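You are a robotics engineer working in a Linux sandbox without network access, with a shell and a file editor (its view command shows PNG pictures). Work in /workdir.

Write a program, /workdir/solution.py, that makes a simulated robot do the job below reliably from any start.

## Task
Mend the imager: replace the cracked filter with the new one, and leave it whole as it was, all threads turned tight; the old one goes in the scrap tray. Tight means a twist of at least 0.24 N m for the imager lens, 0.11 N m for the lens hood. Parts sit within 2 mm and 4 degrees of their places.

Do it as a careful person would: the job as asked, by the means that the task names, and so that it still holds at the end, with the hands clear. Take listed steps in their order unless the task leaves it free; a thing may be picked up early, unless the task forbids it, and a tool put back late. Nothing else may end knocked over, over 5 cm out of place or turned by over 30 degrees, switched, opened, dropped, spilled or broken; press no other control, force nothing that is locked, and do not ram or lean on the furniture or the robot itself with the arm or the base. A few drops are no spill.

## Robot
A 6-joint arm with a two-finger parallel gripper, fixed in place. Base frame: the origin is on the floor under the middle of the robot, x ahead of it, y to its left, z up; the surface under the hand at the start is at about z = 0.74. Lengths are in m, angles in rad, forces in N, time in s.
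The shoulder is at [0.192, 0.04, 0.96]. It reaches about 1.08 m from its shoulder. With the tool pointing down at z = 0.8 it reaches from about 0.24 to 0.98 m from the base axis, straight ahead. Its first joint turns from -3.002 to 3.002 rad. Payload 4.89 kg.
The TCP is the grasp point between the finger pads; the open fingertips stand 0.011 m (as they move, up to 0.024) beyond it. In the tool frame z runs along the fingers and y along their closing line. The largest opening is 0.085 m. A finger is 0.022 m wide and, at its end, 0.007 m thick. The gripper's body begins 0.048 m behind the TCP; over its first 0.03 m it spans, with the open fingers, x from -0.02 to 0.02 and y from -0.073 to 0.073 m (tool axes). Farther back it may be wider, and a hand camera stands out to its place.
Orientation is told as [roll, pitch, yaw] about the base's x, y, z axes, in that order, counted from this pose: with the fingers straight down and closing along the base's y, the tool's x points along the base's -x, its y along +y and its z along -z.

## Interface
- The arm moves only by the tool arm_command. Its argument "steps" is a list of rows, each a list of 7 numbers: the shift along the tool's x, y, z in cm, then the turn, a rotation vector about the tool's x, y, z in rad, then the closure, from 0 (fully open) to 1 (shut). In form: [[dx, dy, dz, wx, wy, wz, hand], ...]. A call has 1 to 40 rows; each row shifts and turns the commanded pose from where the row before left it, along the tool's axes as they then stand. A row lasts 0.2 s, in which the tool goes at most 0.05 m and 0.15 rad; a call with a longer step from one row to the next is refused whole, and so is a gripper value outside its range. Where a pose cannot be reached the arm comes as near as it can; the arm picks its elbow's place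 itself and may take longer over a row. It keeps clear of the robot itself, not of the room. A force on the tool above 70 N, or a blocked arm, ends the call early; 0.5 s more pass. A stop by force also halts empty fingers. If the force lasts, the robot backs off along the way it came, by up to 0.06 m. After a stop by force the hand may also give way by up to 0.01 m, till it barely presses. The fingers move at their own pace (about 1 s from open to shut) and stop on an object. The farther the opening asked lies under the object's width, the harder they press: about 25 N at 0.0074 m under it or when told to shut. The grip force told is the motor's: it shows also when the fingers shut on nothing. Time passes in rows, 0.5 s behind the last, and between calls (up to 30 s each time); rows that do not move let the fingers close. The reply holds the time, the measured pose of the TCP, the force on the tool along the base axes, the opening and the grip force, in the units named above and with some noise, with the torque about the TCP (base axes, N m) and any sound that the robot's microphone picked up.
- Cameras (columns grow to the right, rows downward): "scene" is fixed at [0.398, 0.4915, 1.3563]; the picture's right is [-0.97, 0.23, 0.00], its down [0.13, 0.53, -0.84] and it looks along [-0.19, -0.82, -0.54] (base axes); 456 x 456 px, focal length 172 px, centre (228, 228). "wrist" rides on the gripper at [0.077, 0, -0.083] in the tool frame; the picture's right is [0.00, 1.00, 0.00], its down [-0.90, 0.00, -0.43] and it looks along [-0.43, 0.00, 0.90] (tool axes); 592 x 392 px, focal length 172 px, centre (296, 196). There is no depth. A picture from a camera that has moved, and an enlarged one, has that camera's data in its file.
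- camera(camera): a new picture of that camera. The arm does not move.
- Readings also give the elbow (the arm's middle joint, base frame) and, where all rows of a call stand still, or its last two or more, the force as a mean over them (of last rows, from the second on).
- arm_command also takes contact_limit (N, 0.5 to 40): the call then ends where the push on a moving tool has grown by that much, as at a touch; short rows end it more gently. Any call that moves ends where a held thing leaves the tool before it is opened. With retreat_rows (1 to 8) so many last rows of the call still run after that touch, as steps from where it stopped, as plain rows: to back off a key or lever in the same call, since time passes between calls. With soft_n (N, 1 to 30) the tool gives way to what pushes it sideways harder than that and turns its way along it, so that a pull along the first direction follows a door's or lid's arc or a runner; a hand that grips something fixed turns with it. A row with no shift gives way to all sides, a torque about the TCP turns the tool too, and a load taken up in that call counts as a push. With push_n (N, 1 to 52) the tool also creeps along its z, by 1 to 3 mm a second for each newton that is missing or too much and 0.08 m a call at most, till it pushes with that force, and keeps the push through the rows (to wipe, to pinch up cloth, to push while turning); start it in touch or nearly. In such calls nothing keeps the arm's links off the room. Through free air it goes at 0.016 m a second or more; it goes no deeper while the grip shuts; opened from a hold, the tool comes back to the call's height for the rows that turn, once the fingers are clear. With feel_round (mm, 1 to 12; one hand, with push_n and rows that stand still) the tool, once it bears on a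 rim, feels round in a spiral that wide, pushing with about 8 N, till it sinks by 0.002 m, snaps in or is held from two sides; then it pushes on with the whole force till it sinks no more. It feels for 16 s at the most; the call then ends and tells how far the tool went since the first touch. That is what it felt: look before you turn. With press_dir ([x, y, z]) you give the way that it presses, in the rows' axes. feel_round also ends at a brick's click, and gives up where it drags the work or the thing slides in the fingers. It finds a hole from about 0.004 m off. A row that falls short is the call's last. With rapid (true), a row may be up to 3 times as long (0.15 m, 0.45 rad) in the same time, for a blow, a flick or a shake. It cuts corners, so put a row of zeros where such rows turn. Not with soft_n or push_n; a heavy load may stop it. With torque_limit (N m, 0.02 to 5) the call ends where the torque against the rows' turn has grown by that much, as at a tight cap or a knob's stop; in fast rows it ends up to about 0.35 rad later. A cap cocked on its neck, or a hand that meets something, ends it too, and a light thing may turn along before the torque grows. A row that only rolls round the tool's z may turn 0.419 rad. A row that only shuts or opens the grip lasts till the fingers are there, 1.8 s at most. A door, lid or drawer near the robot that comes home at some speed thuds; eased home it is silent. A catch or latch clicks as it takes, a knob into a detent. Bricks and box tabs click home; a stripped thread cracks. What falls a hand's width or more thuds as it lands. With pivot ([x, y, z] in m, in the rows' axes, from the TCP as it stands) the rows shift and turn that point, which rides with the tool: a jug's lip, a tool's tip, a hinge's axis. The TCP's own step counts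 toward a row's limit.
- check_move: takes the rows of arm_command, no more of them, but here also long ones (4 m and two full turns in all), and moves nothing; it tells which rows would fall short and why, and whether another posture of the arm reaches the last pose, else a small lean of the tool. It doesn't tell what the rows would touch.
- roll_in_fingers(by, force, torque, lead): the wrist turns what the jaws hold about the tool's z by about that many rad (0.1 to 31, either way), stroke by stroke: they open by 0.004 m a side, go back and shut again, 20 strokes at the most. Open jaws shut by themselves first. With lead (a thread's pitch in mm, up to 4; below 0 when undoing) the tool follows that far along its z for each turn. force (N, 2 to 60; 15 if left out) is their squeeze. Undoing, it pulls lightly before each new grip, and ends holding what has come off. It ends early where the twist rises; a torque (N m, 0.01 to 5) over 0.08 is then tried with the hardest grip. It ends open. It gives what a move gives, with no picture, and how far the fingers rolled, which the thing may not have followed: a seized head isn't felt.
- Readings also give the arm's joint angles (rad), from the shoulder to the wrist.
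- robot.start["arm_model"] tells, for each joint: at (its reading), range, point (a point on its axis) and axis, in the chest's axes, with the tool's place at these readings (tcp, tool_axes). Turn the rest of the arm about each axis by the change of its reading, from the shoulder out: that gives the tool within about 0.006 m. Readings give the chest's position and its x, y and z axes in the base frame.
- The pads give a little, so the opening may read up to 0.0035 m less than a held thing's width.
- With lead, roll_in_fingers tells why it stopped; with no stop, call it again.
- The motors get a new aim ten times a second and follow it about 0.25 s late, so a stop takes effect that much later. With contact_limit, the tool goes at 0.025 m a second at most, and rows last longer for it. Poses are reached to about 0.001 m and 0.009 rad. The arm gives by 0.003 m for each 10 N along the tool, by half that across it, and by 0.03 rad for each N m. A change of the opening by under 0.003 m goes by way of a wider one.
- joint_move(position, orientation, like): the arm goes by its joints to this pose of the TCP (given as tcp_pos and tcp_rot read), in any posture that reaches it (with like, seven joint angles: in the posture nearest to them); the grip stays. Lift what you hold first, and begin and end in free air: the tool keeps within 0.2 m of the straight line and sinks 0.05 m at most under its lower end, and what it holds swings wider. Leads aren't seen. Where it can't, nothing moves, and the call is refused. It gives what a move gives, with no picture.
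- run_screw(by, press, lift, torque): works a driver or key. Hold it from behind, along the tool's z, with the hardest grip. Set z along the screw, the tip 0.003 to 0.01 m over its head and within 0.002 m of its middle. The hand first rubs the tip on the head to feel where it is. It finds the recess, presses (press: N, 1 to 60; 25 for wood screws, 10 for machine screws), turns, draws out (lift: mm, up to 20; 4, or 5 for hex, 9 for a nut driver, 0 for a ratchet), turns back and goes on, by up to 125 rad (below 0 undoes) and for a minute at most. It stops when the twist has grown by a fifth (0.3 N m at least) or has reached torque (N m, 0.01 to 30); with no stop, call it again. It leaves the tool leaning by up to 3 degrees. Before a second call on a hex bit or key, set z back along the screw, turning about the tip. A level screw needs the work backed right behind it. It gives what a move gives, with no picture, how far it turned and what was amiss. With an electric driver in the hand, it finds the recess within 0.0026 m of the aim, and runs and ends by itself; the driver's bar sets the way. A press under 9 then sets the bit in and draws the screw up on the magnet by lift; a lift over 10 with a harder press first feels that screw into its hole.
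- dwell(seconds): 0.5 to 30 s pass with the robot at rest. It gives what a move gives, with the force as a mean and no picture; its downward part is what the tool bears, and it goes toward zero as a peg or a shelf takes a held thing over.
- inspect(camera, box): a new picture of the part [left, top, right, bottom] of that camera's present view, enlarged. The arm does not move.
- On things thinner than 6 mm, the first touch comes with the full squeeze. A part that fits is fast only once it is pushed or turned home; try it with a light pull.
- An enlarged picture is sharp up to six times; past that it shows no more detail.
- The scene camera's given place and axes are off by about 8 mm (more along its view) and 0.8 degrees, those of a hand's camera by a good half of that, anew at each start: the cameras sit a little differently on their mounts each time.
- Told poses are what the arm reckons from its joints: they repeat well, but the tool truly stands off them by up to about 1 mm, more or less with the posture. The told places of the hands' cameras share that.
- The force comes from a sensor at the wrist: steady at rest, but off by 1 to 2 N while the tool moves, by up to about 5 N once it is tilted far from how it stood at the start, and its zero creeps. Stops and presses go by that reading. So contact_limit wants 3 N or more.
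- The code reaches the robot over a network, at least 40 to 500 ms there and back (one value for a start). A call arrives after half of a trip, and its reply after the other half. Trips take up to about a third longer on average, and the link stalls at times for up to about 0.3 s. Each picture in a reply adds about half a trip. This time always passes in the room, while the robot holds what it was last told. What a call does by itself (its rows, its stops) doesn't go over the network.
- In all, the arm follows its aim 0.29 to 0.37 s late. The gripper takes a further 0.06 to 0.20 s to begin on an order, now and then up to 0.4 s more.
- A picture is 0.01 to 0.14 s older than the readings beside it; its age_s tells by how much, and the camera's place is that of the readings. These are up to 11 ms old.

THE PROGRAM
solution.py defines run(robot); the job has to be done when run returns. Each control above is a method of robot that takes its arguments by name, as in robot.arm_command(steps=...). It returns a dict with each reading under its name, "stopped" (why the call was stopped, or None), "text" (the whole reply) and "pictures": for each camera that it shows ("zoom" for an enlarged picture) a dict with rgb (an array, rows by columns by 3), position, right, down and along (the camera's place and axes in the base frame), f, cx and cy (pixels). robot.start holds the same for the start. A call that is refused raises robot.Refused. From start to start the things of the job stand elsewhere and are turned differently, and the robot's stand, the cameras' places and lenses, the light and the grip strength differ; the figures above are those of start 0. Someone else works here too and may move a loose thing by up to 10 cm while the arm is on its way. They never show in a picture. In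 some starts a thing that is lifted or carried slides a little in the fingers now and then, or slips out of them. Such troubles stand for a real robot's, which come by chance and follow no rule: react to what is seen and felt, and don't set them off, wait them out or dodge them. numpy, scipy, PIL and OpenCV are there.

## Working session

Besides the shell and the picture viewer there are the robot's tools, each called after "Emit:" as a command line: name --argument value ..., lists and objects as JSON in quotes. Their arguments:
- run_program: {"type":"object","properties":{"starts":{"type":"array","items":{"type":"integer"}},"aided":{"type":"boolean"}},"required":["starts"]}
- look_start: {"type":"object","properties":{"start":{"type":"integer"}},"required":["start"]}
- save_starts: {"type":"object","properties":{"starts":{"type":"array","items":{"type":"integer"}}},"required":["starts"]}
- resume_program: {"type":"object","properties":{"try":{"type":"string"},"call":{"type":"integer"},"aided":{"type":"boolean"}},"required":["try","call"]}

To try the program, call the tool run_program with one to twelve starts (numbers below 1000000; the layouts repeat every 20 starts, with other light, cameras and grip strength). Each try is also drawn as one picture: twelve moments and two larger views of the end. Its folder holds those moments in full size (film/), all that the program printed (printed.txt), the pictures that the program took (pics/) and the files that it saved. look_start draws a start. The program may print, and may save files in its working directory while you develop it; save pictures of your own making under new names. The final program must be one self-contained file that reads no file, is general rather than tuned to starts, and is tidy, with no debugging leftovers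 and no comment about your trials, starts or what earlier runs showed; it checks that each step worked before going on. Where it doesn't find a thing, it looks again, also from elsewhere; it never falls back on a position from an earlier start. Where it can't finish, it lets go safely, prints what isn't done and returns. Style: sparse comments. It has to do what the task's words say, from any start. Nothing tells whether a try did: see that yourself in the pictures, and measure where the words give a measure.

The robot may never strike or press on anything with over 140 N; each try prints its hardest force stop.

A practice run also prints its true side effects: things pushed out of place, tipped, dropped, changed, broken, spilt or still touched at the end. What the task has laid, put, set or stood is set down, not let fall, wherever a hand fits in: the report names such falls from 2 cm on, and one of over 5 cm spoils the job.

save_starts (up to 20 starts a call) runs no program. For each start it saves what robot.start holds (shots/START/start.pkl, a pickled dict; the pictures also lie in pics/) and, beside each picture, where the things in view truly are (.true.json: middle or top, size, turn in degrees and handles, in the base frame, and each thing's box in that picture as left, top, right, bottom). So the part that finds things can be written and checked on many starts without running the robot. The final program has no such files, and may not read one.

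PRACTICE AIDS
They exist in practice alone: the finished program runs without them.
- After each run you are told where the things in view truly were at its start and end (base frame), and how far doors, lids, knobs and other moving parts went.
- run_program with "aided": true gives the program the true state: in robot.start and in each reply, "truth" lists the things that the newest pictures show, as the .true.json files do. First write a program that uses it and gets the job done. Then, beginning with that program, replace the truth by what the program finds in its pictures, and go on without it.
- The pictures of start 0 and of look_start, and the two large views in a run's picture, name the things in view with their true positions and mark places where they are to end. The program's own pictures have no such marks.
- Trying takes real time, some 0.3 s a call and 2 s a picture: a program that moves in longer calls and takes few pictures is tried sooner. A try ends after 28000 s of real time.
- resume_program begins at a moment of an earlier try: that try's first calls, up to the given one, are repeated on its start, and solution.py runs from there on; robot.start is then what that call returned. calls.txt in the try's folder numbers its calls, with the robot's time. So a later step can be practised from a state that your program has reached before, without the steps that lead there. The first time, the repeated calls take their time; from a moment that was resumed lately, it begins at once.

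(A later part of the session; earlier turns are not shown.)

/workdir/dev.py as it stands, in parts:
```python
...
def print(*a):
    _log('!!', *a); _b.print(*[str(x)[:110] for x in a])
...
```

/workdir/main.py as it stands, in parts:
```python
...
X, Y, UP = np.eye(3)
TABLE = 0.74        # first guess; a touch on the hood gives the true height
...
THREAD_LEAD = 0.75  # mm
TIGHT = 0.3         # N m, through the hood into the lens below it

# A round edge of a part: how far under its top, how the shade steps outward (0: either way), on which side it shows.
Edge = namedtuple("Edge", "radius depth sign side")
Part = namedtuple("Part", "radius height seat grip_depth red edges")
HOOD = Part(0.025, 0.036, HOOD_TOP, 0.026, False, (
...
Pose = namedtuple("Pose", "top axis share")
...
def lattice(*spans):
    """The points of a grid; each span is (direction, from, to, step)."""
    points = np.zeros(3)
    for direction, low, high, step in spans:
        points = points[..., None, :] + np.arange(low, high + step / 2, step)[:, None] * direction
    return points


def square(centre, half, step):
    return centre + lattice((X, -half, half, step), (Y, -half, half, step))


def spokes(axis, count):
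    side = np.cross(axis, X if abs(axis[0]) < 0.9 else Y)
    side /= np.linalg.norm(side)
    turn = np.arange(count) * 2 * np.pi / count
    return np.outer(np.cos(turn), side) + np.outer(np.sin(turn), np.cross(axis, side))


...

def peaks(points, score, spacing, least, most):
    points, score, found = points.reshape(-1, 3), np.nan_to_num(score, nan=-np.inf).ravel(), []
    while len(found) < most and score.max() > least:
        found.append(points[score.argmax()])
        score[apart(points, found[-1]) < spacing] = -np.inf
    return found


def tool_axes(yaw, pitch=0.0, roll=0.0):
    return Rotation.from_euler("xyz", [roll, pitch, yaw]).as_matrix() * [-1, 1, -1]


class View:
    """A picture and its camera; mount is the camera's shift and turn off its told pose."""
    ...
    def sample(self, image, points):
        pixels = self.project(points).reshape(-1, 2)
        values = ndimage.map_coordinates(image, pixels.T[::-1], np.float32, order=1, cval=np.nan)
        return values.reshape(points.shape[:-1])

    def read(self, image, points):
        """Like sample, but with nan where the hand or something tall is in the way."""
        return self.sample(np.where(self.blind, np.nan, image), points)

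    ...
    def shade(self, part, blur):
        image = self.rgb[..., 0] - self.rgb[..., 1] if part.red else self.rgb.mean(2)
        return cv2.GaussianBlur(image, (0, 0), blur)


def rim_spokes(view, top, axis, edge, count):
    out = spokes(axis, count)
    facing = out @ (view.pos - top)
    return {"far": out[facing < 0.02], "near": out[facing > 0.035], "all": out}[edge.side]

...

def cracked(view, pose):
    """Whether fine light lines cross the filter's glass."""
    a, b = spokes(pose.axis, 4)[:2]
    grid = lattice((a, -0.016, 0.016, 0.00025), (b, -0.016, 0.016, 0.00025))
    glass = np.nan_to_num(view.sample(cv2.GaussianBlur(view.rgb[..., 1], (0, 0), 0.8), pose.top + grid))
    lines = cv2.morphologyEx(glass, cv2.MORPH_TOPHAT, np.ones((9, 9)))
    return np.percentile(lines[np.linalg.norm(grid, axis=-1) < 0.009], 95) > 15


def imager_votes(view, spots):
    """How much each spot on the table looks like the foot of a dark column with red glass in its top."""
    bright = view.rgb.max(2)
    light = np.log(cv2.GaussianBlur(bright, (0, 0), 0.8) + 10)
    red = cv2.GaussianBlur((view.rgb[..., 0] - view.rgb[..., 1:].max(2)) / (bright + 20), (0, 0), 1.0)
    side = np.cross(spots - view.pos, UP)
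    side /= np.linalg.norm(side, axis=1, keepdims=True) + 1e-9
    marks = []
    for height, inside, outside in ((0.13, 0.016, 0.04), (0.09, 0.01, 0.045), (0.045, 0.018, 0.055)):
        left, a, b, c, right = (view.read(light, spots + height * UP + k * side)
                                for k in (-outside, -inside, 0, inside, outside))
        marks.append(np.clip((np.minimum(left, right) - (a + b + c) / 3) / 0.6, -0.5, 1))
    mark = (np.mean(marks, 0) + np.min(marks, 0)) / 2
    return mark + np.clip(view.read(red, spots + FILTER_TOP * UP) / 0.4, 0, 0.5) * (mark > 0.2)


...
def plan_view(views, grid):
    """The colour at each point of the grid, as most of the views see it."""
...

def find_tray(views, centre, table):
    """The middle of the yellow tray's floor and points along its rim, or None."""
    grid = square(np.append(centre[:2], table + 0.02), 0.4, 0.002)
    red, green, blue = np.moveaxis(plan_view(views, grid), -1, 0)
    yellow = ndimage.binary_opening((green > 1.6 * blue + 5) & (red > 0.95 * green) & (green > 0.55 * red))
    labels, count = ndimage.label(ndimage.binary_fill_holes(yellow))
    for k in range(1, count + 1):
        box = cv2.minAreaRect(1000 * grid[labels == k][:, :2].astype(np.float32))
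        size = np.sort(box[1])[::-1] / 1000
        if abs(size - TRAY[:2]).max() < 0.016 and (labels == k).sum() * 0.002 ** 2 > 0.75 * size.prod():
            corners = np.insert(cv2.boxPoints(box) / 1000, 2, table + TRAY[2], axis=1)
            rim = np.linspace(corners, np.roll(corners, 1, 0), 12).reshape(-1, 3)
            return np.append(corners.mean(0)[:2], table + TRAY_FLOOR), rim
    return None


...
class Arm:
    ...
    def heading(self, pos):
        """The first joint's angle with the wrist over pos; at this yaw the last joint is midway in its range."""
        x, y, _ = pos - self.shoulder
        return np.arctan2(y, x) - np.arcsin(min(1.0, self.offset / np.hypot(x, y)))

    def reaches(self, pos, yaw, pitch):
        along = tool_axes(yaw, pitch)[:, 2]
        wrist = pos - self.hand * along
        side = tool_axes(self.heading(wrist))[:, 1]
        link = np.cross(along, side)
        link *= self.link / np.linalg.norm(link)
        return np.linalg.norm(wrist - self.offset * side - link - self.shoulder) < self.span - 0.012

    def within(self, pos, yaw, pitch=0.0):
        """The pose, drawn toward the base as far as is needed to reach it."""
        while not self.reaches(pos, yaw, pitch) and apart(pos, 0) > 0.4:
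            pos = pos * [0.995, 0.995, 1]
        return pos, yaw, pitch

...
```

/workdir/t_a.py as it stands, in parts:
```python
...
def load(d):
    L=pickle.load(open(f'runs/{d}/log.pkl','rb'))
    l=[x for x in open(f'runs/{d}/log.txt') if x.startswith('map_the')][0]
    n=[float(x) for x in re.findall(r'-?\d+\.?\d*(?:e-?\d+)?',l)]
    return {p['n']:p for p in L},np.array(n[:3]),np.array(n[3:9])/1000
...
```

```bash
cd /workdir && cat sm.py show.py t_a.py t_b.py; ls; ls runs | tail -40
```

```text
import sys,re,numpy as np
def nums(l): return [float(x) for x in re.findall(r'(?<![a-z\d])-?\d+\.?\d*(?:e-?\d+)?',l)]
for d in sys.argv[1:]:
    out=[];share=0
    for l in open(d+'/log.txt').read().split('\n'):
        n=nums(l)
        if l.startswith('rim'): share=n[-1]
        elif l.startswith('see_load'): out.append(f"{l.split()[1][0]}({n[0]*1e3:.0f},{n[2]*1e3:.0f},{np.degrees(n[3]):.0f}°,{share*100:.0f})")
        elif l.startswith('lower'): out.append(f"low{n[0]*1e3:.1f}|")
        elif l.startswith('best_angles') and n[-1]: out.append(f"lean{n[-1]}")
        elif l.startswith('twist'): out.append(f"tw{len(n)}:{n[-1]}")
        elif l.startswith('touch_hood') and out: out.append(f"over{n[-1]*1e3:.1f}")
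        elif l.startswith('!!'): out.append('!!'+l.split(':',1)[1][:45])
        elif 'sank' in l or 'feel' in l or 'felt' in l: out.append('FEEL')
        elif 'thud' in l or 'sound' in l: out.append('SND')
    print(d.split('start')[1],' '.join(out))
import pickle,numpy as np,cv2,sys
ims=[]
for a in sys.argv[1:]:
    d,ns=a.split(':'); L=pickle.load(open(f'runs/{d}/log.pkl','rb')); ns=[int(x) for x in ns.split(',')]
    for p in L:
        if p['n'] in ns:
            im=np.asarray(p['rgb']).astype(np.float32); im=(255*(im/255)**0.7).astype(np.uint8)
            im=cv2.resize(im,(444,294),interpolation=cv2.INTER_AREA); cv2.putText(im,d.split('start')[1]+':'+str(p['n']),(5,20),0,0.6,(0,255,0),2); ims.append(im)
while len(ims)%3: ims.append(ims[0]*0)
cv2.imwrite('v/a.png',np.vstack([np.hstack(ims[i:i+3]) for i in range(0,len(ims),3)])[...,::-1])
import pickle,re,time,numpy as np
from main import *
np.set_printoptions(precision=4,suppress=True,linewidth=200)
def load(d):
    L=pickle.load(open(f'runs/{d}/log.pkl','rb'))
    l=[x for x in open(f'runs/{d}/log.txt') if x.startswith('map_the')][0]
    n=[float(x) for x in re.findall(r'-?\d+\.?\d*(?:e-?\d+)?',l)]
    return {p['n']:p for p in L},np.array(n[:3]),np.array(n[3:9])/1000
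if __name__=='__main__':
    P,im,m=load('018_start71')
    for n in (71,74,76,78,80,85):
        print(n,np.nanmedian(plan_view([View(P[n],m)],np.array([0.27,0.774,0.74])+0.02*spokes(UP,20)),0))
    for d,ns in (('018_start71',(88,90,93)),('018_start64',(127,129,132))):
        P,im,m=load(d)
        for n in ns:
            p=P[n]; A=tool_axes(*p['rot'][::-1]); x,y,z=A.T; pos=np.array(p['tcp']); part=HOOD
            usual = pos + (FINGERTIP - part.grip_depth) * z
            tops = usual + lattice((x, -0.016, 0.016, 0.001), (z, -0.022, 0.022, 0.001))
            axes = [np.sin(tilt) * x - np.cos(tilt) * z for tilt in np.linspace(-0.48, 0.48, 13)]
            t=time.time(); r=find_rim(View(p,m), part, tops, axes, [x, y, z], [y])
            print(n,(r.top-pos)@A,r.axis@A,r.share,r.top-0.018*r.axis,[t['centre'] for t in p['truth'] if t['name']=='lens hood'],time.time()-t)
from t_a import *
ims=[]
for d in ('019_start112','019_start111','019_start100'):
    P,im,m=load(d)
    W=[n for n in P if P[n]['kind']=='wrist']; first_cal=[n for n in P if P[n]['kind']=='zoom']
    z=[n for n in first_cal if sum(k<n for k in W)>=11]
    cal=[n for n in first_cal if n+2 in first_cal][0]
    S=[n for n in W if n<cal][-8:]
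    views=[View(P[n],m) for n in S[::2]]
    g=square(im,0.3,0.002)
    ring=np.concatenate([im + height * UP + radius * spokes(UP, 24) for radius, height in ((0.008, 0.12), (0.02, 0.12), (0.03, 0.07), (0.042, 0.06), (0.05, 0.025))])
    for v in views: v.hide(ring,0.012)
    pv=plan_view(views,g); print(d,S,np.nanmedian(plan_view(views, im + 0.12 * spokes(UP, 100)), 0))
    ims.append(cv2.resize(np.nan_to_num(pv).astype(np.uint8),(440,440)))
P,im,m=load('019_start100')
row=[]
for h in (0.004,0.018,0.055):
    g=square(im+h*UP,0.08,0.16/439)
    W=[n for n in P if P[n]['kind']=='wrist'][6:14:2]
    pv=np.nanmean([plan_view([View(P[n],m)],g) for n in W],0); a=np.nan_to_num(pv*1.3).clip(0,255).astype(np.uint8)
    for k in range(-8,9): 
        c=int(round(219.5+k*27.44)); a[c%440,:8]=(0,255,0); a[:8,c%440]=(0,255,0)
    row.append(a)
cv2.imwrite('v/a.png',np.vstack([np.hstack(ims),np.hstack(row)])[...,::-1])
data.py
dev.py
devfind.py
ex1.py
ex10.py
ex2.py
ex3.py
ex4.py
ex5.py
ex6.py
ex7.py
ex8.py
ex9.py
find.py
lay.pkl
lay.py
lib.py
loads.py
main.py
main_v1.py
pics
pl.py
runs
sheet.py
shots
show.py
sm.py
solution.py
start0
t_a.py
t_b.py
t_cal.py
t_find.py
t_hand.py
t_map.py
t_prof.py
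t_rad.py
t_st.py
t_un.py
t_vote.py
v
vis.py
016_start0
016_start1
016_start10
016_start11
016_start12
016_start2
016_start3
016_start5
016_start6
016_start7
016_start8
016_start9
017_start41
017_start43
017_start46
017_start47
017_start50
017_start51
017_start54
017_start55
017_start56
017_start58
018_start61
018_start63
018_start64
018_start69
018_start71
018_start77
019_start100
019_start102
019_start105
019_start106
019_start108
019_start111
019_start112
019_start113
019_start114
019_start115
019_start116
019_start118
```

```bash
cd /workdir && python3 sm.py runs/019_start* runs/018_*; grep -n "" runs/019_start115/log.txt | sed -n 30,110p | cut -c1-220
```

```text
100 h(-0,-1,-0°,87) h(0,-1,-0°,88) h(0,-2,-0°,90) low-0.2| o(-1,12,0°,98) o(-1,12,0°,96) o(-1,12,0°,94) low-0.1| n(-0,12,-0°,95) n(-0,12,-0°,96) n(-0,12,-1°,94) low0.0| h(0,-4,-0°,84) h(-0,-4,-0°,90) h(-0,-4,0°,81) low-0.1| tw22:0.31 over-0.2
102 h(-0,-4,1°,90) h(0,-4,0°,92) h(0,-4,0°,92) low-0.3| o(-1,13,0°,96) o(-1,12,0°,98) o(-1,12,0°,94) low-0.3| n(-2,11,0°,96) n(-1,11,0°,96) n(-1,11,1°,97) low-0.3| h(-0,-3,0°,83) h(-0,-3,0°,87) h(0,-3,1°,83) low3.0| FEEL h(0,-3,1°,51) tw9:0.57 over-0.1
105 h(0,-2,0°,89) h(1,-2,-0°,89) h(0,-2,-0°,88) low0.3| o(-0,12,1°,97) o(0,11,0°,96) o(0,11,0°,96) low0.1| n(0,11,-0°,94) n(1,10,-0°,96) n(0,11,-0°,95) low-0.5| h(-0,-4,1°,81) h(-1,-3,0°,85) h(-1,-3,0°,58) low-0.3| tw13:0.55 over0.1
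106 h(-0,-2,1°,91) h(-0,-2,1°,90) h(-0,-2,1°,92) low-0.2| o(-0,12,0°,97) o(1,11,0°,99) o(0,11,0°,98) low-0.1| n(-0,11,0°,98) n(-0,11,0°,96) n(-1,11,0°,100) low-0.6| h(-0,-4,0°,79) h(-1,-4,0°,85) h(-1,-4,0°,66) low-0.0| tw14:0.54 over0.0
108 h(-0,-1,-0°,94) h(-0,-1,-0°,92) h(-0,-1,-1°,93) low-0.1| o(-0,12,1°,100) o(0,11,1°,97) o(0,11,1°,97) low-0.2| n(0,11,1°,96) n(0,11,1°,97) n(0,11,1°,97) low-0.1| h(1,-3,1°,83) h(0,-3,1°,86) h(0,-3,1°,77) low0.1| tw21:0.5 over0.2
111 h(1,-4,1°,91) h(0,-3,1°,90) h(0,-4,1°,89) low-0.1| o(-1,11,0°,98) o(-1,11,0°,98) o(-1,11,-0°,98) low-0.4| lean-0.26 !! stopped in row 7: the held thing left the to lean-0.26 n(1,14,-15°,99) n(1,14,-15°,99) n(1,15,-15°,99) low-0.7| h(0,-6,0°,84) h(0,-6,-0°,87) h(0,-8,0°,86) low3.4| h(0,-8,0°,73) tw21:0.49 over0.0
112 !! there is no free place on the mat !! there is no free place on the mat !! there is no free place on the mat !! there is no free place on the mat !! there is no free place on the mat !! take the hood off; scrap the old filter; sea
113 h(0,-0,-2°,95) h(0,-0,-2°,93) h(0,0,-2°,92) low-0.3| o(-0,11,0°,98) o(-0,11,0°,99) o(0,11,1°,97) low-0.3| n(0,11,0°,93) n(1,11,0°,99) n(0,11,1°,99) low-0.4| h(0,-4,-0°,87) h(0,-4,-0°,87) h(0,-4,-0°,79) low3.4| h(0,-4,-0°,79) tw22:0.51 over0.1
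114 h(-0,-0,1°,92) h(-0,-0,1°,91) h(-0,-1,1°,89) low0.1| o(0,11,1°,100) o(0,10,1°,99) o(0,10,1°,98) low0.2| n(-1,11,0°,99) n(-1,11,0°,99) n(-1,11,0°,98) low4.1| n(2,9,2°,90) h(2,-3,0°,82) h(2,-3,0°,90) h(2,-3,0°,39) low-0.1| tw9:0.51 over0.0
115 h(0,-1,-0°,93) h(0,-1,-0°,92) h(0,-1,-0°,92) low-0.3| SND !! stopped in row 6: the held thing left the to lean-0.26 lean-0.26 lean-0.26 lean-0.13 lean-0.26 !! the old filter is not to be seen lean-0.26 lean-0.26 lean-0.13 lean-0.26 !! the old filter is not to be seen lean-0.26 lean-0.26 lean-0.13 lean-0.26 !! the old filter is not to be seen lean-0.26 lean-0.26 lean-0.13 lean-0.26 !! the old filter is not to be seen !! scrap the old filter; seat the new filter; s
116 h(-0,-1,1°,89) h(-0,15,1°,83) h(-0,15,1°,84) low-0.4| lean-0.13 o(2,12,0°,97) o(2,11,-0°,97) o(1,11,-7°,93) low-0.8| SND !! stopped in row 1: the held thing left the to SND !! stopped in row 6: the held thing left the to lean0.26 !! stopped in row 4: the force on the tool chan lean0.26 !! stopped in row 2: the force on the tool chan lean0.26 !! stopped in row 2: the force on the tool chan !! seat the new filter; screw the hood on
118 h(-0,-1,1°,93) h(-0,-0,1°,92) h(-0,-1,1°,92) low-0.1| o(0,11,0°,96) o(0,11,0°,95) o(0,11,-0°,95) low-0.0| n(-0,12,0°,98) n(-1,11,1°,97) n(-1,11,1°,100) low-0.4| h(0,-3,0°,83) h(0,-3,-0°,85) h(0,-3,-0°,60) low3.6| FEEL h(0,-3,-0°,69) tw21:0.57 over-0.1
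61 h(0,-2,1°,91) h(0,-2,1°,92) h(0,-2,1°,92) low-0.1| o(1,12,-0°,98) o(1,12,-0°,97) o(1,11,-0°,97) low-0.2| n(0,11,0°,91) n(0,10,0°,93) n(-0,11,0°,93) low-0.2| h(-0,-9,-0°,84) h(0,-9,-0°,89) h(0,-9,-0°,71) low0.2| tw7:0.56 over0.1
63 h(0,-2,1°,83) h(-0,-2,1°,80) h(-0,-1,1°,81) low-0.1| lean-0.13 o(0,11,1°,99) o(0,11,1°,99) o(-1,11,-5°,92) low-0.3| !! the new filter is not in the fingers n(-1,11,0°,92) n(-0,10,0°,93) n(-0,11,1°,94) low-0.4| h(-0,-4,-0°,84) h(-0,-3,-0°,86) h(0,-4,1°,80) low3.6| FEEL h(0,-4,1°,80) tw17:0.46 over0.0
64 h(0,-2,0°,96) h(0,-2,0°,96) h(0,-2,0°,96) low0.0| o(-0,12,0°,90) o(0,11,0°,91) o(0,11,0°,88) low-0.2| n(1,12,-0°,89) n(0,13,-0°,91) n(0,12,-0°,92) low-0.2| h(0,10,2°,73) h(0,10,2°,75) h(0,10,2°,68) low1.5| tw14:0.39 over0.2
69 h(1,-2,-0°,95) h(0,-2,-0°,93) h(0,-2,-0°,93) low-0.1| lean0.26 o(0,12,-0°,99) o(0,12,-0°,99) o(2,12,14°,90) low-2.6| n(1,11,-0°,94) n(1,11,0°,97) n(1,10,-0°,96) low-0.1| h(-1,-4,-0°,86) h(-1,-4,-0°,90) h(-1,-4,-0°,74) low1.7| tw17:0.43 over-0.1
71 !! there is no room on the mat for the hood h(-5,-15,3°,54) h(-10,-15,-4°,58) h(-10,-15,-4°,61) low1.6| o(-0,11,1°,94) o(-0,11,0°,93) o(-0,11,0°,93) low-0.1| lean-0.26 n(1,14,-14°,97) n(1,14,-14°,99) n(1,14,-14°,98) low-0.5| h(-0,-4,0°,84) h(-1,-4,0°,90) h(-1,-4,0°,80) low-0.6| tw5:0.56 over-0.1
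77 h(-1,-0,-0°,92) h(-1,-1,-1°,90) h(-1,-1,-1°,88) low-0.1| lean-0.26 o(-1,11,0°,96) o(-0,10,0°,98) o(-1,10,-2°,98) low-0.8| n(-0,11,0°,94) n(-1,11,0°,95) n(-1,11,0°,96) low-0.2| h(-0,-3,0°,83) h(0,-3,-0°,83) h(0,-3,-0°,67) low0.1| tw16:0.32 over0.0
30: [47] zoom t=58.3
31:rim H [0.3939 0.6355 0.882 ] [0. 0. 1.] 0.97
32: [49] zoom t=61.8
33:rim H [0.3938 0.6358 0.8822] [0. 0. 1.] 0.97
34: [52] t=68.1 arm_command stopped: stopped in row 14: the force on the tool changed by as much as was ask F=[-0.3, -0.4, 0.5] p=[0.3942, 0.6357, 0.9043] w=0.0409
35:touch_hood 0.8818 -0.0004
36:spots [[0.271, 0.492, 0.754]]
37:map_the_bench [0.3938 0.6356 0.7398] [-1.3569 -0.3656 1.1776 -6.2421 -0.814 12.2454] {'old filter': [0.3938, 0.6356, 0.8678]), 'hood': [0.3938, 0.6356, 0.8818]), 'tray': [0.3848, 0.8116, 0.7438]), 'new filter': [0.270
38:free_spot [0.3938 0.4756 0.7398]
39:best_angles [0.3938 0.6356 0.8818] [1.6492 0. ]
40: [57] zoom t=73.2
41:rim H [0.394 0.6356 0.8817] [0. 0. 1.] 0.85
42: [59] fingers rolled: -14.486
43: [60] t=183.9 roll_in_fingers stopped: it has come off its thread and is still held F=[-0.4, -0.3, 0.1] p=[0.3938, 0.6348, 0.8878] w=0.0496
44: [60] fingers rolled: -6.283
45:best_angles [0.3938 0.4756 0.7398] [3.4258 0. ]
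46: [66] zoom t=191.3 lens hood [0.395, 0.476, 0.789] tilt 1;
47:rim H [0.3948 0.476 0.8065] [-0.0111 -0.0053 0.9999] 0.93
48:see_load hood True [ 0.0001 -0.0004 -0.0008] -0.0041 0.0496
49: [68] zoom t=193.2 lens hood [0.394, 0.475, 0.774] tilt 1;
50:rim H [0.3939 0.4759 0.7911] [-0.0005 0.003 1. ] 0.92
51:see_load hood True [ 0.0004 -0.0004 -0.001 ] -0.0036 0.0496
52: [70] t=196.8 arm_command stopped: stopped in row 6: the force on the tool changed by as much as was aske F=[-0.6, -0.4, 0.3] p=[0.3938, 0.4747, 0.7746] w=0.0496
53: [71] zoom t=196.8 lens hood [0.394, 0.475, 0.758] tilt 0;
54:rim H [0.3942 0.4751 0.7755] [ 0.0001 -0.0052 1. ] 0.92
55:see_load hood True [ 0.0005 -0.0003 -0.0009] -0.0013 0.0496
56:lower -0.0003 [ 3.4282 0. -0.005 ]
57:best_angles [0.3848 0.8116 0.7438] [3.436 0. ]
58: [76] wrist t=204.1
59:locate_tray [0.3838 0.8116 0.7438]
60:best_angles [0.3938 0.6356 0.8678] [3.2992 0. ]
61: [79] zoom t=208.2
62:rim F [0.3935 0.6356 0.8676] [0. 0. 1.] 1.0
63:cracked True
64:best_angles [0.3838 0.8116 0.7438] [3.137 0. ]
65: [83] t=217.3 arm_command stopped: stopped in row 6: the held thing left the tool; the commanded pose is F=[0.4, 0.1, -0.9] p=[0.385, 0.7985, 0.9094] w=0.0276
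66: [83] heard: thud
67:!! Trouble while trying to scrap the old filter: stopped in row 6: the held thing left the tool; the commanded pose is now the measured one
68:best_angles [0.3838 0.8116 0.7438] [3.137 0. ]
69: [89] wrist t=225.1 cracked filter [0.372, 0.699, 0.759] tilt 46;
70:locate_tray [0.3838 0.8116 0.7438]
71:best_angles [0.385 0.7978 0.7538] [2.2276 0. ]
72: [93] zoom t=234.0
73:rim F [0.407 0.8062 0.7552] [0. 0. 1.] 0.09
74:best_angles [0.385 0.7978 0.7538] [2.8276 0. ]
75: [96] wrist t=237.6
76:spots [[0.37, 0.702, 0.754], [0.277, 0.507, 0.754]]
77:best_angles [0.3698 0.7016 0.7538] [-1.2708 -0.26 ]
78: [100] zoom t=251.5
79:rim F [0.3735 0.6974 0.7616] [0. 0. 1.] 0.39
80:best_angles [0.3938 0.6356 0.8678] [-1.2008 0. ]
81: [104] zoom t=255.7
82:rim F [0.3845 0.6602 0.8755] [0. 0. 1.] 0.09
83: [107] wrist t=258.9
84: [109] wrist t=262.2
85: [111] wrist t=265.7
86: [113] wrist t=269.0
87:spots [[0.271, 0.492, 0.754], [0.37, 0.705, 0.754]]
88:best_angles [0.3698 0.7046 0.7538] [-1.2686 -0.26 ]
89: [117] zoom t=289.5
90:rim F [0.3735 0.6972 0.7615] [0. 0. 1.] 0.42
91: [120] wrist t=294.1
92: [122] wrist t=297.4
93: [124] wrist t=300.9
94: [126] wrist t=304.3
95:spots [[0.271, 0.492, 0.754], [0.37, 0.705, 0.754]]
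96:best_angles [0.3698 0.7046 0.7538] [-1.2686 -0.26 ]
97: [130] zoom t=324.8
98:rim F [0.3736 0.6971 0.7613] [0. 0. 1.] 0.42
99: [133] wrist t=329.9
100: [135] wrist t=333.2
101: [137] wrist t=336.7
102: [139] wrist t=340.0
103:spots [[0.271, 0.492, 0.754], [0.37, 0.711, 0.754]]
104:best_angles [0.3698 0.7106 0.7538] [-1.2643 -0.13 ]
105: [143] zoom t=360.1
106:rim F [0.3736 0.6972 0.7608] [0. 0. 1.] 0.42
107: [146] wrist t=364.5
108: [148] wrist t=367.8
109: [150] wrist t=371.3
110: [152] wrist t=374.6
```

```bash
cd /workdir && grep -n "" runs/019_start116/log.txt | sed -n 55,150p | cut -c1-220; sed -n 75,90p runs/019_start115/calls.txt | cut -c1-250
```

```text
55:see_load hood True [-0.0004 0.0002 0.0149] 0.0194 0.0485
56:lower -0.0004 [ 3.3342 0.019 -0.002 ]
57:best_angles [0.4293 0.8475 0.7343] [3.4144 0. ]
58: [75] wrist t=207.2
59:locate_tray [0.4338 0.8604 0.7438]
60:best_angles [0.4438 0.6844 0.8678] [3.2881 0. ]
61: [78] zoom t=211.4
62:rim F [0.4435 0.6841 0.8677] [0. 0. 1.] 1.0
63:cracked True
64:best_angles [0.4338 0.8604 0.7438] [ 0.7177 -0.13 ]
65: [84] zoom t=224.9 cracked filter [0.433, 0.86, 0.787] tilt 8;
66:rim F [0.4322 0.8593 0.7933] [-0.1096 -0.0929 0.9896] 0.97
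67:see_load old filter True [0.0019 0.0003 0.0115] 0.0011 0.0396
68: [86] zoom t=227.1 cracked filter [0.433, 0.86, 0.769] tilt 7;
69:rim F [0.432 0.8591 0.7755] [-0.1009 -0.0826 0.9915] 0.97
70:see_load old filter True [0.0019 0.0003 0.011 ] -0.0003 0.0396
71: [88] t=231.1 arm_command stopped: stopped in row 8: the force on the tool changed by as much as was aske F=[0.2, -0.5, -0.3] p=[0.4333, 0.8594, 0.77] w=0.0393
72: [89] zoom t=231.1 cracked filter [0.434, 0.86, 0.753] tilt 1;
73:rim F [0.4335 0.86 0.7593] [-0.0143 -0.0085 0.9999] 0.93
74:see_load old filter True [0.0008 0.0003 0.0107] -0.1144 0.0393
75:lower -0.0008 [ 0.717 -0.131 -0.003]
76: [92] zoom t=234.1 cracked filter [0.434, 0.861, 0.751] tilt 0;
77:rim F [0.4338 0.8604 0.7578] [0. 0. 1.] 0.97
78:best_angles [0.4277 0.8483 0.7333] [-1.0836 0. ]
79: [95] wrist t=239.8
80:locate_tray [0.4338 0.8604 0.7438]
81:best_angles [0.4108 0.5314 0.7538] [-1.0247 0. ]
82: [99] zoom t=249.3
83:rim F [0.4111 0.5327 0.7534] [0. 0. 1.] 1.0
84:cracked False
85:best_angles [0.4438 0.6844 0.8538] [-1.0619 0. ]
86: [103] heard: thud
87: [104] t=259.2 arm_command stopped: stopped in row 1: the held thing left the tool; the commanded pose is F=[-0.5, 0.3, -0.5] p=[0.4111, 0.5341, 0.9164] w=0.0284
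88:!! Trouble while trying to seat the new filter: stopped in row 1: the held thing left the tool; the commanded pose is now the measured one
89:best_angles [0.4109 0.5336 0.7538] [-1.0223 0. ]
90: [111] zoom t=273.4 new filter [0.379, 0.502, 0.747] tilt 180;
91:rim F [0.4045 0.5208 0.7478] [0. 0. 1.] 0.0
92:best_angles [0.4109 0.5336 0.7538] [-1.0223 0. ]
93: [114] wrist t=277.2
94:spots [[0.378, 0.501, 0.754]]
95:best_angles [0.3778 0.5014 0.7538] [-1.0218 0. ]
96: [118] zoom t=285.6
97:rim F [0.3789 0.5016 0.7538] [0. 0. 1.] 0.95
98:cracked False
99:best_angles [0.4438 0.6844 0.8538] [-1.0619 0. ]
100: [123] t=296.6 arm_command stopped: stopped in row 6: the held thing left the tool; the commanded pose is F=[0.0, -1.2, 0.6] p=[0.436, 0.6656, 0.9193] w=0.0284
101: [123] heard: thud
102:!! Trouble while trying to seat the new filter: stopped in row 6: the held thing left the tool; the commanded pose is now the measured one
103:best_angles [0.4363 0.6644 0.7538] [-1.0709 0.26 ]
104: [129] t=309.4 arm_command stopped: stopped in row 4: the force on the tool changed by as much as was aske F=[1.6, -0.3, 0.3] p=[0.4386, 0.6617, 0.8715] w=0.0604
105:!! Trouble while trying to seat the new filter: stopped in row 4: the force on the tool changed by as much as was asked; the commanded pose now lies on the row's line, as far along as the tool got
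106:best_angles [0.4363 0.6644 0.7538] [-1.0709 0.26 ]
107: [135] t=320.7 arm_command stopped: stopped in row 2: the force on the tool changed by as much as was aske F=[1.0, -0.8, 1.7] p=[0.4387, 0.6619, 0.8713] w=0.0607
108:!! Trouble while trying to seat the new filter: stopped in row 2: the force on the tool changed by as much as was asked; the commanded pose now lies on the row's line, as far along as the tool got
109:best_angles [0.4363 0.6644 0.7538] [-1.0709 0.26 ]
110: [141] t=331.6 arm_command stopped: stopped in row 2: the force on the tool changed by as much as was aske F=[1.4, 0.8, 1.4] p=[0.4385, 0.6619, 0.8716] w=0.0601
111:!! Trouble while trying to seat the new filter: stopped in row 2: the force on the tool changed by as much as was asked; the commanded pose now lies on the row's line, as far along as the tool got
112:!! Not done: seat the new filter; screw the hood on
75 204.1 s arm_command
76 204.2 s camera
77 206.2 s arm_command
78 208.2 s arm_command
79 208.3 s inspect
80 211.4 s arm_command
81 213.0 s arm_command
82 215.2 s arm_command
83 217.3 s arm_command
84 218.7 s arm_command
85 220.2 s arm_command
86 222.6 s arm_command
87 224.1 s arm_command
88 225.1 s arm_command
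89 225.2 s camera
90 226.4 s arm_command
```

```bash
cd /workdir && python3 -c "
import pickle,json
L=pickle.load(open('runs/019_start115/log.pkl','rb'))
p=[p for p in L if p['n']==100][0]
for t in p['truth']: print(t)
S=pickle.load(open('shots/0/start.pkl','rb'))
m=S['arm_model']
for k in m: print(k,m[k])
from main import *
class R: start=S
a=Arm(R); print(a.hand,a.link,a.offset,a.span,a.shoulder)
"; cat runs/019_start115/printed.txt | tail -12 | cut -c1-200; ls runs/019_start115 runs/019_start115/film; python3 show.py 019_start115:100,117 019_start116:99,111,118 019_start115:41,57,66,71
```

```text
{'name': 'new filter', 'centre': [0.271, 0.491, 0.747], 'size': [0.04, 0.04, 0.014], 'yaw': -44.0, 'tilt': 0, 'foot_top_z': [0.74, 0.754]}
{'name': 'lamp ring', 'centre': [0.394, 0.635, 0.803], 'size': [0.058, 0.058, 0.01], 'yaw': -90.0, 'tilt': 0, 'foot_top_z': [0.798, 0.808]}
{'name': 'imager lens', 'centre': [0.394, 0.635, 0.832], 'size': [0.041, 0.041, 0.056], 'yaw': -90.0, 'tilt': 0, 'foot_top_z': [0.804, 0.86]}
{'name': 'lens hood', 'centre': [0.394, 0.475, 0.758], 'size': [0.05, 0.05, 0.036], 'yaw': 11.0, 'tilt': 0, 'foot_top_z': [0.74, 0.776]}
{'name': 'cracked filter', 'centre': [0.372, 0.699, 0.759], 'size': [0.04, 0.04, 0.014], 'yaw': -73.0, 'tilt': 46, 'foot_top_z': [0.737, 0.781]}
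{'name': 'scrap tray inside', 'top': [0.384, 0.81, 0.744], 'size': [0.1, 0.08], 'yaw': 90.0}
{'name': 'scrap tray', 'centre': [0.384, 0.81, 0.753], 'size': [0.11, 0.09, 0.026], 'yaw': -90.0, 'tilt': 0, 'foot_top_z': [0.74, 0.766]}
{'name': 'leaflet', 'centre': [0.632, 0.54, 0.873], 'size': [0.42, 0.193, 0.265], 'yaw': -91.0, 'tilt': 0, 'foot_top_z': [0.74, 1.005]}
{'name': 'loan battery', 'centre': [0.464, 0.333, 0.753], 'size': [0.07, 0.04, 0.026], 'yaw': -2.0, 'tilt': 0, 'foot_top_z': [0.74, 0.766]}
at [-1.27496, -0.08796, 0.0, 1.85546, 1.76627, 1.57115, -1.27496]
range [[-2.96706, 2.96706], [-1.65806, 1.95477], [0.0, 0.0], [0.03491, 2.86234], [-1.15192, 4.76475], [-2.96706, 2.96706], [-3.05433, 3.05433]]
point [[0.06, 0.0, 0.0], [0.192, 0.0402, 0.0], [0.192, 0.0402, 0.0], [0.0558, 0.0378, 0.4234], [0.1679, -0.33, 0.3468], [0.2894, -0.2929, 0.3468], [0.3184, -0.3885, 0.2467]]
axis [[0.0, 0.0, 1.0], [0.9566, 0.2915, 0.0], [0.0, 0.0, 0.0], [0.9566, 0.2915, 0.0], [-0.9566, -0.2915, 0.0], [-0.2915, 0.9566, 0.0011], [-0.0007, 0.001, -1.0]]
slides [False, False, False, False, False, False, False]
tcp [0.3183, -0.3884, 0.1046]
tool_axes [[-1.0, 0.0001, 0.0007], [0.0001, 1.0, 0.001], [-0.0007, 0.001, -1.0]]
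0.2420842422849248 0.09994796374845581 0.133975495987892 0.8171315882095738 [6.000e-02 1.000e-04 9.601e-01]
Trouble while trying to scrap the old filter: stopped in row 6: the held thing left the tool; the commanded po
Trouble while trying to scrap the old filter: the old filter is not to be seen
Trouble while trying to scrap the old filter: the old filter is not to be seen
Trouble while trying to scrap the old filter: the old filter is not to be seen
Trouble while trying to scrap the old filter: the old filter is not to be seen
Not done: scrap the old filter; seat the new filter; screw the hood on
runs/019_start115:
calls.txt
film
film.png
log.pkl
log.txt
pics
printed.txt
solution.py

runs/019_start115/film:
00_0s.png
01_21s.png
02_46s.png
03_65s.png
04_184s.png
05_234s.png
06_306s.png
07_396s.png
08_492s.png
09_579s.png
10_715s.png
11_861s.png
```

View /workdir/v/a.png

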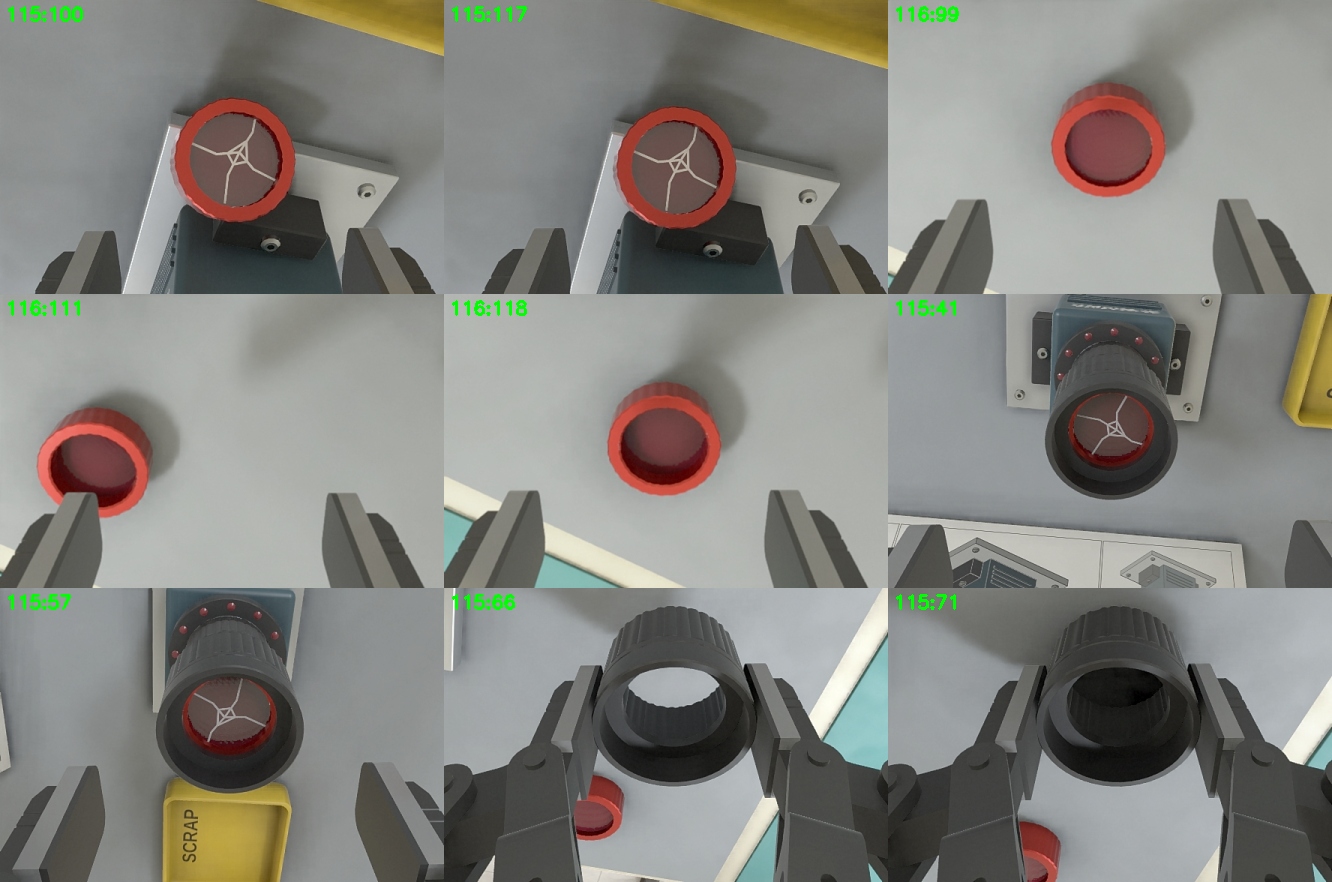

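```bash
cd /workdir && cat > t_c.py <<'E'
from t_a import *
import glob,os
def rims(d):
    n=None;out=[]
    for l in open(f'runs/{d}/log.txt'):
        m=re.match(r'\s*\[(\d+)\] zoom',l)
        if m: n=int(m.group(1))
        if l.startswith('rim'):
            v=[float(x) for x in re.findall(r'-?\d+\.?\d*(?:e-?\d+)?',l)]
            out.append((n,l.split()[1],np.array(v[:3]),np.array(v[3:6]),v[6]))
    return out
if __name__=='__main__':
  spec=[]
  for d in sorted(os.path.basename(x) for x in glob.glob('runs/01[89]_*')):
    P,im,m=load(d); s=d+' '
    for n,k,top,axis,share in rims(d):
        if share<0.8 or P[n]['w']<0.055 or n<50: continue
        v=View(P[n],m); sight=v.pos-top; out=spokes(axis,360); side=sight-axis*(sight@axis); side/=np.linalg.norm(side)
        if k=='F':
            o=out[out@side<-0.75]
            pts=top+0.01517*o[:,None]-np.linspace(0.005,0.009,5)[:,None]*axis
            c=[np.nanmedian(v.sample(v.rgb[...,i],pts)) for i in range(3)]
            ring=[np.nanmedian(v.sample(v.rgb[...,i],top+0.0175*o)) for i in range(3)]
            s+=f" F{n}:{c[1]/c[0]:.2f}/{ring[1]/ring[0]:.2f}"
        else:
            sel=out@side>0.6; ang=np.arange(360)[sel]*np.pi/180; o=out[sel]
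            img=np.log(v.rgb.mean(2)+5); row=[]
            for dep in np.arange(0.002,0.036,0.002):
                pr=v.sample(img,top+0.025*o[:,None]-(dep+np.linspace(-0.001,0.001,5))[:,None]*axis).mean(1); pr=pr-pr.mean()
                row.append([abs((pr*np.exp(1j*N*ang)*(o@side-0.6)).mean()) for N in range(16,64,2)])
            spec.append(row)
    print(s)
  np.set_printoptions(precision=0,linewidth=200)
  print(list(range(16,64,2))); print((np.mean(spec,0)*1e4).astype(int))
E
python3 t_c.py
```

```text
018_start61  F79:0.49/0.26 F103:0.45/0.26 F105:0.45/0.25
018_start63  F78:0.55/0.28 F102:0.48/0.29 F118:0.49/0.29
018_start64  F78:0.65/0.29 F102:0.57/0.25
018_start69  F78:0.72/0.34 F102:0.52/0.28
018_start71  F99:0.59/0.26 F123:0.51/0.25
018_start77  F78:0.54/0.30 F102:0.44/0.23
019_start100  F78:0.44/0.25 F99:0.42/0.27
019_start102  F79:0.67/0.28 F100:0.42/0.24
019_start105  F77:0.51/0.28 F98:0.47/0.29 F100:0.47/0.29
019_start106  F78:0.49/0.26 F106:0.48/0.24
019_start108  F79:0.43/0.24 F100:0.45/0.27 F102:0.44/0.27
019_start111  F77:0.68/0.31 F98:0.50/0.23 F109:0.51/0.23
019_start112 
019_start113  F77:0.61/0.28 F98:0.43/0.25
019_start114  F78:0.71/0.30 F99:0.46/0.27
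019_start115  F79:0.52/0.26
019_start116  F78:0.51/0.28 F99:0.47/0.27 F118:0.06/0.27
019_start118  F78:0.51/0.25 F99:0.43/0.24
[16, 18, 20, 22, 24, 26, 28, 30, 32, 34, 36, 38, 40, 42, 44, 46, 48, 50, 52, 54, 56, 58, 60, 62]
[[ 9  6  7  5  7  6  5  6  5  5  5  4  5  6  5  4  4  5  5  4  4  4  4  3]
 [ 9  6  7  6  6  4  5  6  4  4  4  5  5  5  6  5  4  4  4  4  4  4  4  4]
 [ 8  5  6  5  6  4  4  5  4  5  5  5  5  5  5  4  4  4  4  4  3  3  3  3]
 [ 8  6  7  6  6  4  5  5  5  5  5  5  5  4  5  4  3  4  4  3  3  3  3  3]
 [19 19 18 16 15 14 13 12 12 11 11 13 12  9  8  8  8  7  6  6  6  6  7  6]
 [11  9  8  7  8  7  7  7  6  7  9 10 10  9  8  7  5  5  4  4  4  5  5  5]
 [18 15 14 15 15 17 17 18 30 36 27 43 44 26 21 15 11 11 11 12 10 11 10  9]
 [11 12 11 10 11 12 13 11 34 53 24 53 69 31 16 13 12 13 12 17 15 12 13 10]
 [11  9 10 10 10  9 12 11 36 59 26 56 74 31 17 13 12 14 11 16 16 14 14 10]
 [11 10 11 11 11  9 10 11 33 57 26 55 72 28 18 13 12 14 11 16 17 15 15 11]
 [11 10 10 11 11  9 11 12 34 58 27 54 71 29 18 12 12 13 10 16 15 14 14 11]
 [12 11 10 11 12  9 12 13 34 58 27 53 70 29 17 13 11 14 11 15 15 14 14 10]
 [11 11 10 11 12  9 11 13 35 59 29 52 70 28 17 13 11 13 11 17 15 14 15 11]
 [12 11 10 11 11  9 12 12 34 59 29 49 68 29 15 11 13 13 12 16 15 14 14 10]
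 [14 11 11 11 12  9 12 13 32 57 30 46 65 29 14 11 12 12 10 15 14 14 14  9]
 [14 13 12 11 14 11 15 16 33 59 33 45 65 31 15 11 11 12  9 13 15 14 13  9]
 [21 27 22 21 19 16 18 22 37 46 67 84 69 28 26 19 17 12 19 19 20 18 15 10]]
```

```bash
cd /workdir && cp main.py main_v2.py && cat > edit1.py <<'E'
s=open('main.py').read()
def rep(a,b,count=1):
    global s
    assert s.count(a)==count,(s.count(a),a)
    s=s.replace(a,b)
def between(a,b,new):
    global s
    i=s.index(a); j=s.index(b,i)
    s=s[:i]+new+s[j:]

rep('''TIGHT = 0.3         # N m, through the hood into the lens below it
''','''TIGHT = 0.3         # N m, through the hood into the lens below it
PITCHES = (-0.68, 0.98)  # as far as the hand can lean next to the table; the camera dips on the first side
LEANS = (0, 0.13, 0.26, 0.39)
STABLE_LEANS = (*LEANS, 1.57, 1.44, 1.7, 3.14, 3.0, 2.88)  # of a part set down upright, on its side or upside down
''')
rep('''def peaks(points''','''def wrap(angle):
    return (angle + np.pi) % (2 * np.pi) - np.pi


def peaks(points''')

between('def cracked(','def imager_votes','''def outline_scores(view, image, part, middles, axis, gap):
    """How well the outline of the part, lying with this axis, shows round each of these middles."""
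    sight = view.pos - middles.mean(0)
    out = spokes(sight / np.linalg.norm(sight), 32) + sight * part.radius / (sight @ sight)
    along = out @ axis
    across = out - np.outer(along, axis)
    outline = part.radius * across / np.linalg.norm(across, axis=1, keepdims=True).clip(0.12)
    outline = middles[:, None] + outline + np.outer(np.clip(along / 0.12, -1, 1), axis) * part.height / 2
    inner, outer = (view.sample(image, outline + k * out) for k in (-gap, gap))
    return np.nan_to_num(np.tanh(inner - outer)).mean(1)


def find_lying(views, part, place):
    """The pose of the part near the place, however it lies, from its outline in several views; top or bottom up."""
    def best(middles, axes, gap):
        images = [view.likeness(part, gap * view.f / np.linalg.norm(place - view.pos) / 2) for view in views]
        scores = np.array([np.mean([outline_scores(view, image, part, middles, axis, gap)
                                    for view, image in zip(views, images)], 0) for axis in axes])
        order = np.argsort(-scores.max(1))
        return [(scores[k].max(), middles[scores[k].argmax()], axes[k]) for k in order]

    def refine(_, middle, axis):
        for step, turn, gap in ((0.002, 0.2, 0.002), (0.001, 0.12, 0.0014), (0.0005, 0.06, 0.001), (0.0003, 0.03, 0.001)):
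            middles = middle + lattice(*[(way, -2 * step, 2 * step, step) for way in np.eye(3)]).reshape(-1, 3)
            axes = np.vstack([axis, np.cos(turn) * axis + np.sin(turn) * spokes(axis, 8)])
            score, middle, axis = best(middles, axes, gap)[0]
        return Pose(middle + axis * part.height / 2, axis, score)

    middles = square(place, 0.024, 0.004)[..., None, :] + lattice((UP, -0.5 * part.height - 0.004, 0.024, 0.004))
    axes = [np.cos(tilt) * UP + np.sin(tilt) * out for tilt, count in ((0, 1), (0.35, 6), (0.7, 11), (1.1, 16), (1.5, 18))
            for out in spokes(UP, count)]
    return max((refine(*found) for found in best(middles.reshape(-1, 3), axes, 0.003)[:4]), key=lambda pose: pose.share)


def facing(view, pose):
    sight = view.pos - pose.top
    return pose.axis @ sight / np.linalg.norm(sight)


def flipped(part, pose):
    return Pose(pose.top - part.height * pose.axis, -pose.axis, pose.share)


def right_way(views, part, pose):
    """The pose with its top at the true top: the filter's glass is at that end, the hood's ribs at the other."""
    view, pose = min(product(views, (pose, flipped(part, pose))), key=lambda pair: abs(facing(*pair) - 0.6))
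    toward = view.pos - pose.top - pose.axis * ((view.pos - pose.top) @ pose.axis)
    toward, turn = toward / np.linalg.norm(toward), np.linspace(-0.7, 0.7, 80)[:, None, None]
    near = np.cos(turn) * toward + np.sin(turn) * np.cross(toward, pose.axis)
    band = pose.top + lattice((-pose.axis, 0.004, 0.007, 0.0005))
    if part.red:
        red, green = (np.median(view.sample(view.rgb[..., k], band - part.edges[1].radius * near)) for k in (0, 1))
        return pose if green > 0.27 * red else flipped(part, pose)
    walls = [view.sample(view.rgb.mean(2), band - depth * pose.axis + part.radius * near).mean(1)
             for depth in (0, part.height - 0.011)]
    ribs = [np.mean(abs(ndimage.gaussian_filter1d(wall, 1) - ndimage.gaussian_filter1d(wall, 4))) for wall in walls]
    return pose if ribs[0] < ribs[1] else flipped(part, pose)


def cracked(view, pose):
    """Whether fine light lines cross the filter's glass."""
    a, b = spokes(pose.axis, 4)[:2]
    grid = lattice((a, -0.016, 0.016, 0.00025), (b, -0.016, 0.016, 0.00025))
    glass = view.sample(cv2.GaussianBlur(view.rgb[..., 1], (0, 0), 0.8), pose.top - 0.002 * pose.axis + grid)
    lines = cv2.morphologyEx(np.nan_to_num(glass), cv2.MORPH_TOPHAT, np.ones((9, 9)))
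    return np.percentile(lines[np.linalg.norm(grid, axis=-1) < 0.008], 95) > 15


''')
rep('''        return cv2.GaussianBlur(image, (0, 0), blur)
''','''        return cv2.GaussianBlur(image, (0, 0), blur)

    def likeness(self, part, blur):
        """An image that is higher by one or more on the part than round it."""
        red, green = (cv2.GaussianBlur(self.rgb[..., k], (0, 0), blur) for k in (0, 1))
        return 6 * (red - green) / (red + green + 20) if part.red else -2.5 * np.log(red + green + 20)
''')

rep('''def find_tray(''','''def alike(colour, other):
    """Whether two colours differ by no more than the light on a surface does."""
    ratio = np.log((colour + 5) / (other + 5))
    return (np.ptp(ratio, axis=-1) < 0.1) & (abs(ratio.mean(-1)) < 0.35)


def mat_colour(views, centre):
    colours = plan_view(views, centre + np.concatenate([r * spokes(UP, 100) for r in (0.09, 0.11, 0.13, 0.15)]))
    fellows = alike(colours[:, None], colours)
    return np.median(colours[fellows[fellows.sum(1).argmax()]], 0)


def imager_tops(views, foot):
    """Points on the imager's lens, lamp ring, body and brackets, turned as the dark in the views is."""
    def base(along):
        boxes = [height * UP + lattice((along, -a, a, 0.0051), (np.cross(UP, along), -b, b, 0.0051))
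                 for a, b, height in ((0.031, 0.031, 0.058), (0.046, 0.0205, 0.018))]
        return foot + np.concatenate([box.reshape(-1, 3) for box in boxes])

    lights = [view.rgb.mean(2) for view in views]
    darkest = min(map(base, spokes(UP, 120)[:60]),
                  key=lambda tops: np.nanmean([view.sample(light, tops) for view, light in zip(views, lights)]))
    rings = ((0.006, 0.12), (0.013, 0.12), (0.02, 0.12), (0.029, 0.068))
    return np.concatenate([darkest] + [foot + height * UP + radius * spokes(UP, 24) for radius, height in rings])


def find_tray(''')

between('    def reaches(','    def within(','''    def wrist(self, pos, yaw, pitch):
        """The middles of the three wrist joints, from the hand back."""
        along = tool_axes(yaw, pitch)[:, 2]
        last = pos - self.hand * along
        side = tool_axes(self.heading(last))[:, 1]
        link = np.cross(along, side)
        middle = last - self.link * link / np.linalg.norm(link)
        return np.array([last, middle, middle - self.offset * side])

    def reaches(self, pos, yaw, pitch):
        return np.linalg.norm(self.wrist(pos, yaw, pitch)[2] - self.shoulder) < self.span - 0.012

    def can_work(self, pos, yaw, pitch):
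        """Whether the arm can come down to the pose with its wrist off the table and its last joint in range."""
        last, middle, _ = self.wrist(pos, yaw, pitch)
        x, y, _ = (middle - last) @ tool_axes(yaw, pitch)
        return (PITCHES[0] < pitch < PITCHES[1] and self.reaches(pos + 0.05 * UP, yaw, pitch) and middle[2] > TABLE + 0.1
                and abs(wrap(np.arctan2(y, x) + yaw - self.heading(last)) - yaw + self.heading(last)) < 2.75)

''')
open('main.py','w').write(s)
E
python3 edit1.py && python3 -c "
import pickle
from main import *
S=pickle.load(open('shots/0/start.pkl','rb'))
class R: start=S
a=Arm(R); pos=np.array([0.5,0.3,0.78])
for yaw in (0.3,1.3,2.9,-2.0):
  for pitch in (0,0.9,-0.6):
    last,middle,f=a.wrist(pos,yaw,pitch); x,y,_=(middle-last)@tool_axes(yaw,pitch)
    print(yaw,pitch,round(a.heading(last)-yaw,2),round(np.arctan2(y,x),2),middle.round(3),a.can_work(pos,yaw,pitch))
"
```

```text
0.3 0 0.04 -0.04 [0.406 0.266 1.022] True
0.3 0.9 0.03 -0.02 [0.622 0.336 1.009] True
0.3 -0.6 0.06 -0.05 [0.292 0.231 0.923] True
1.3 0 -0.96 0.96 [0.406 0.266 1.022] True
1.3 0.9 -0.72 0.5 [0.49  0.443 0.999] True
1.3 -0.6 -1.22 1.15 [0.367 0.16  0.957] True
2.9 0 -2.56 2.56 [0.406 0.266 1.022] False
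2.9 0.9 -2.28 2.52 [0.253 0.301 0.867] False
2.9 -0.6 -2.68 2.75 [0.55  0.248 1.032] False
-2.0 0 2.34 -2.34 [0.406 0.266 1.022] False
-2.0 0.9 1.98 -2.18 [0.332 0.129 0.886] False
-2.0 -0.6 2.5 -2.59 [0.48  0.382 1.028] False
```

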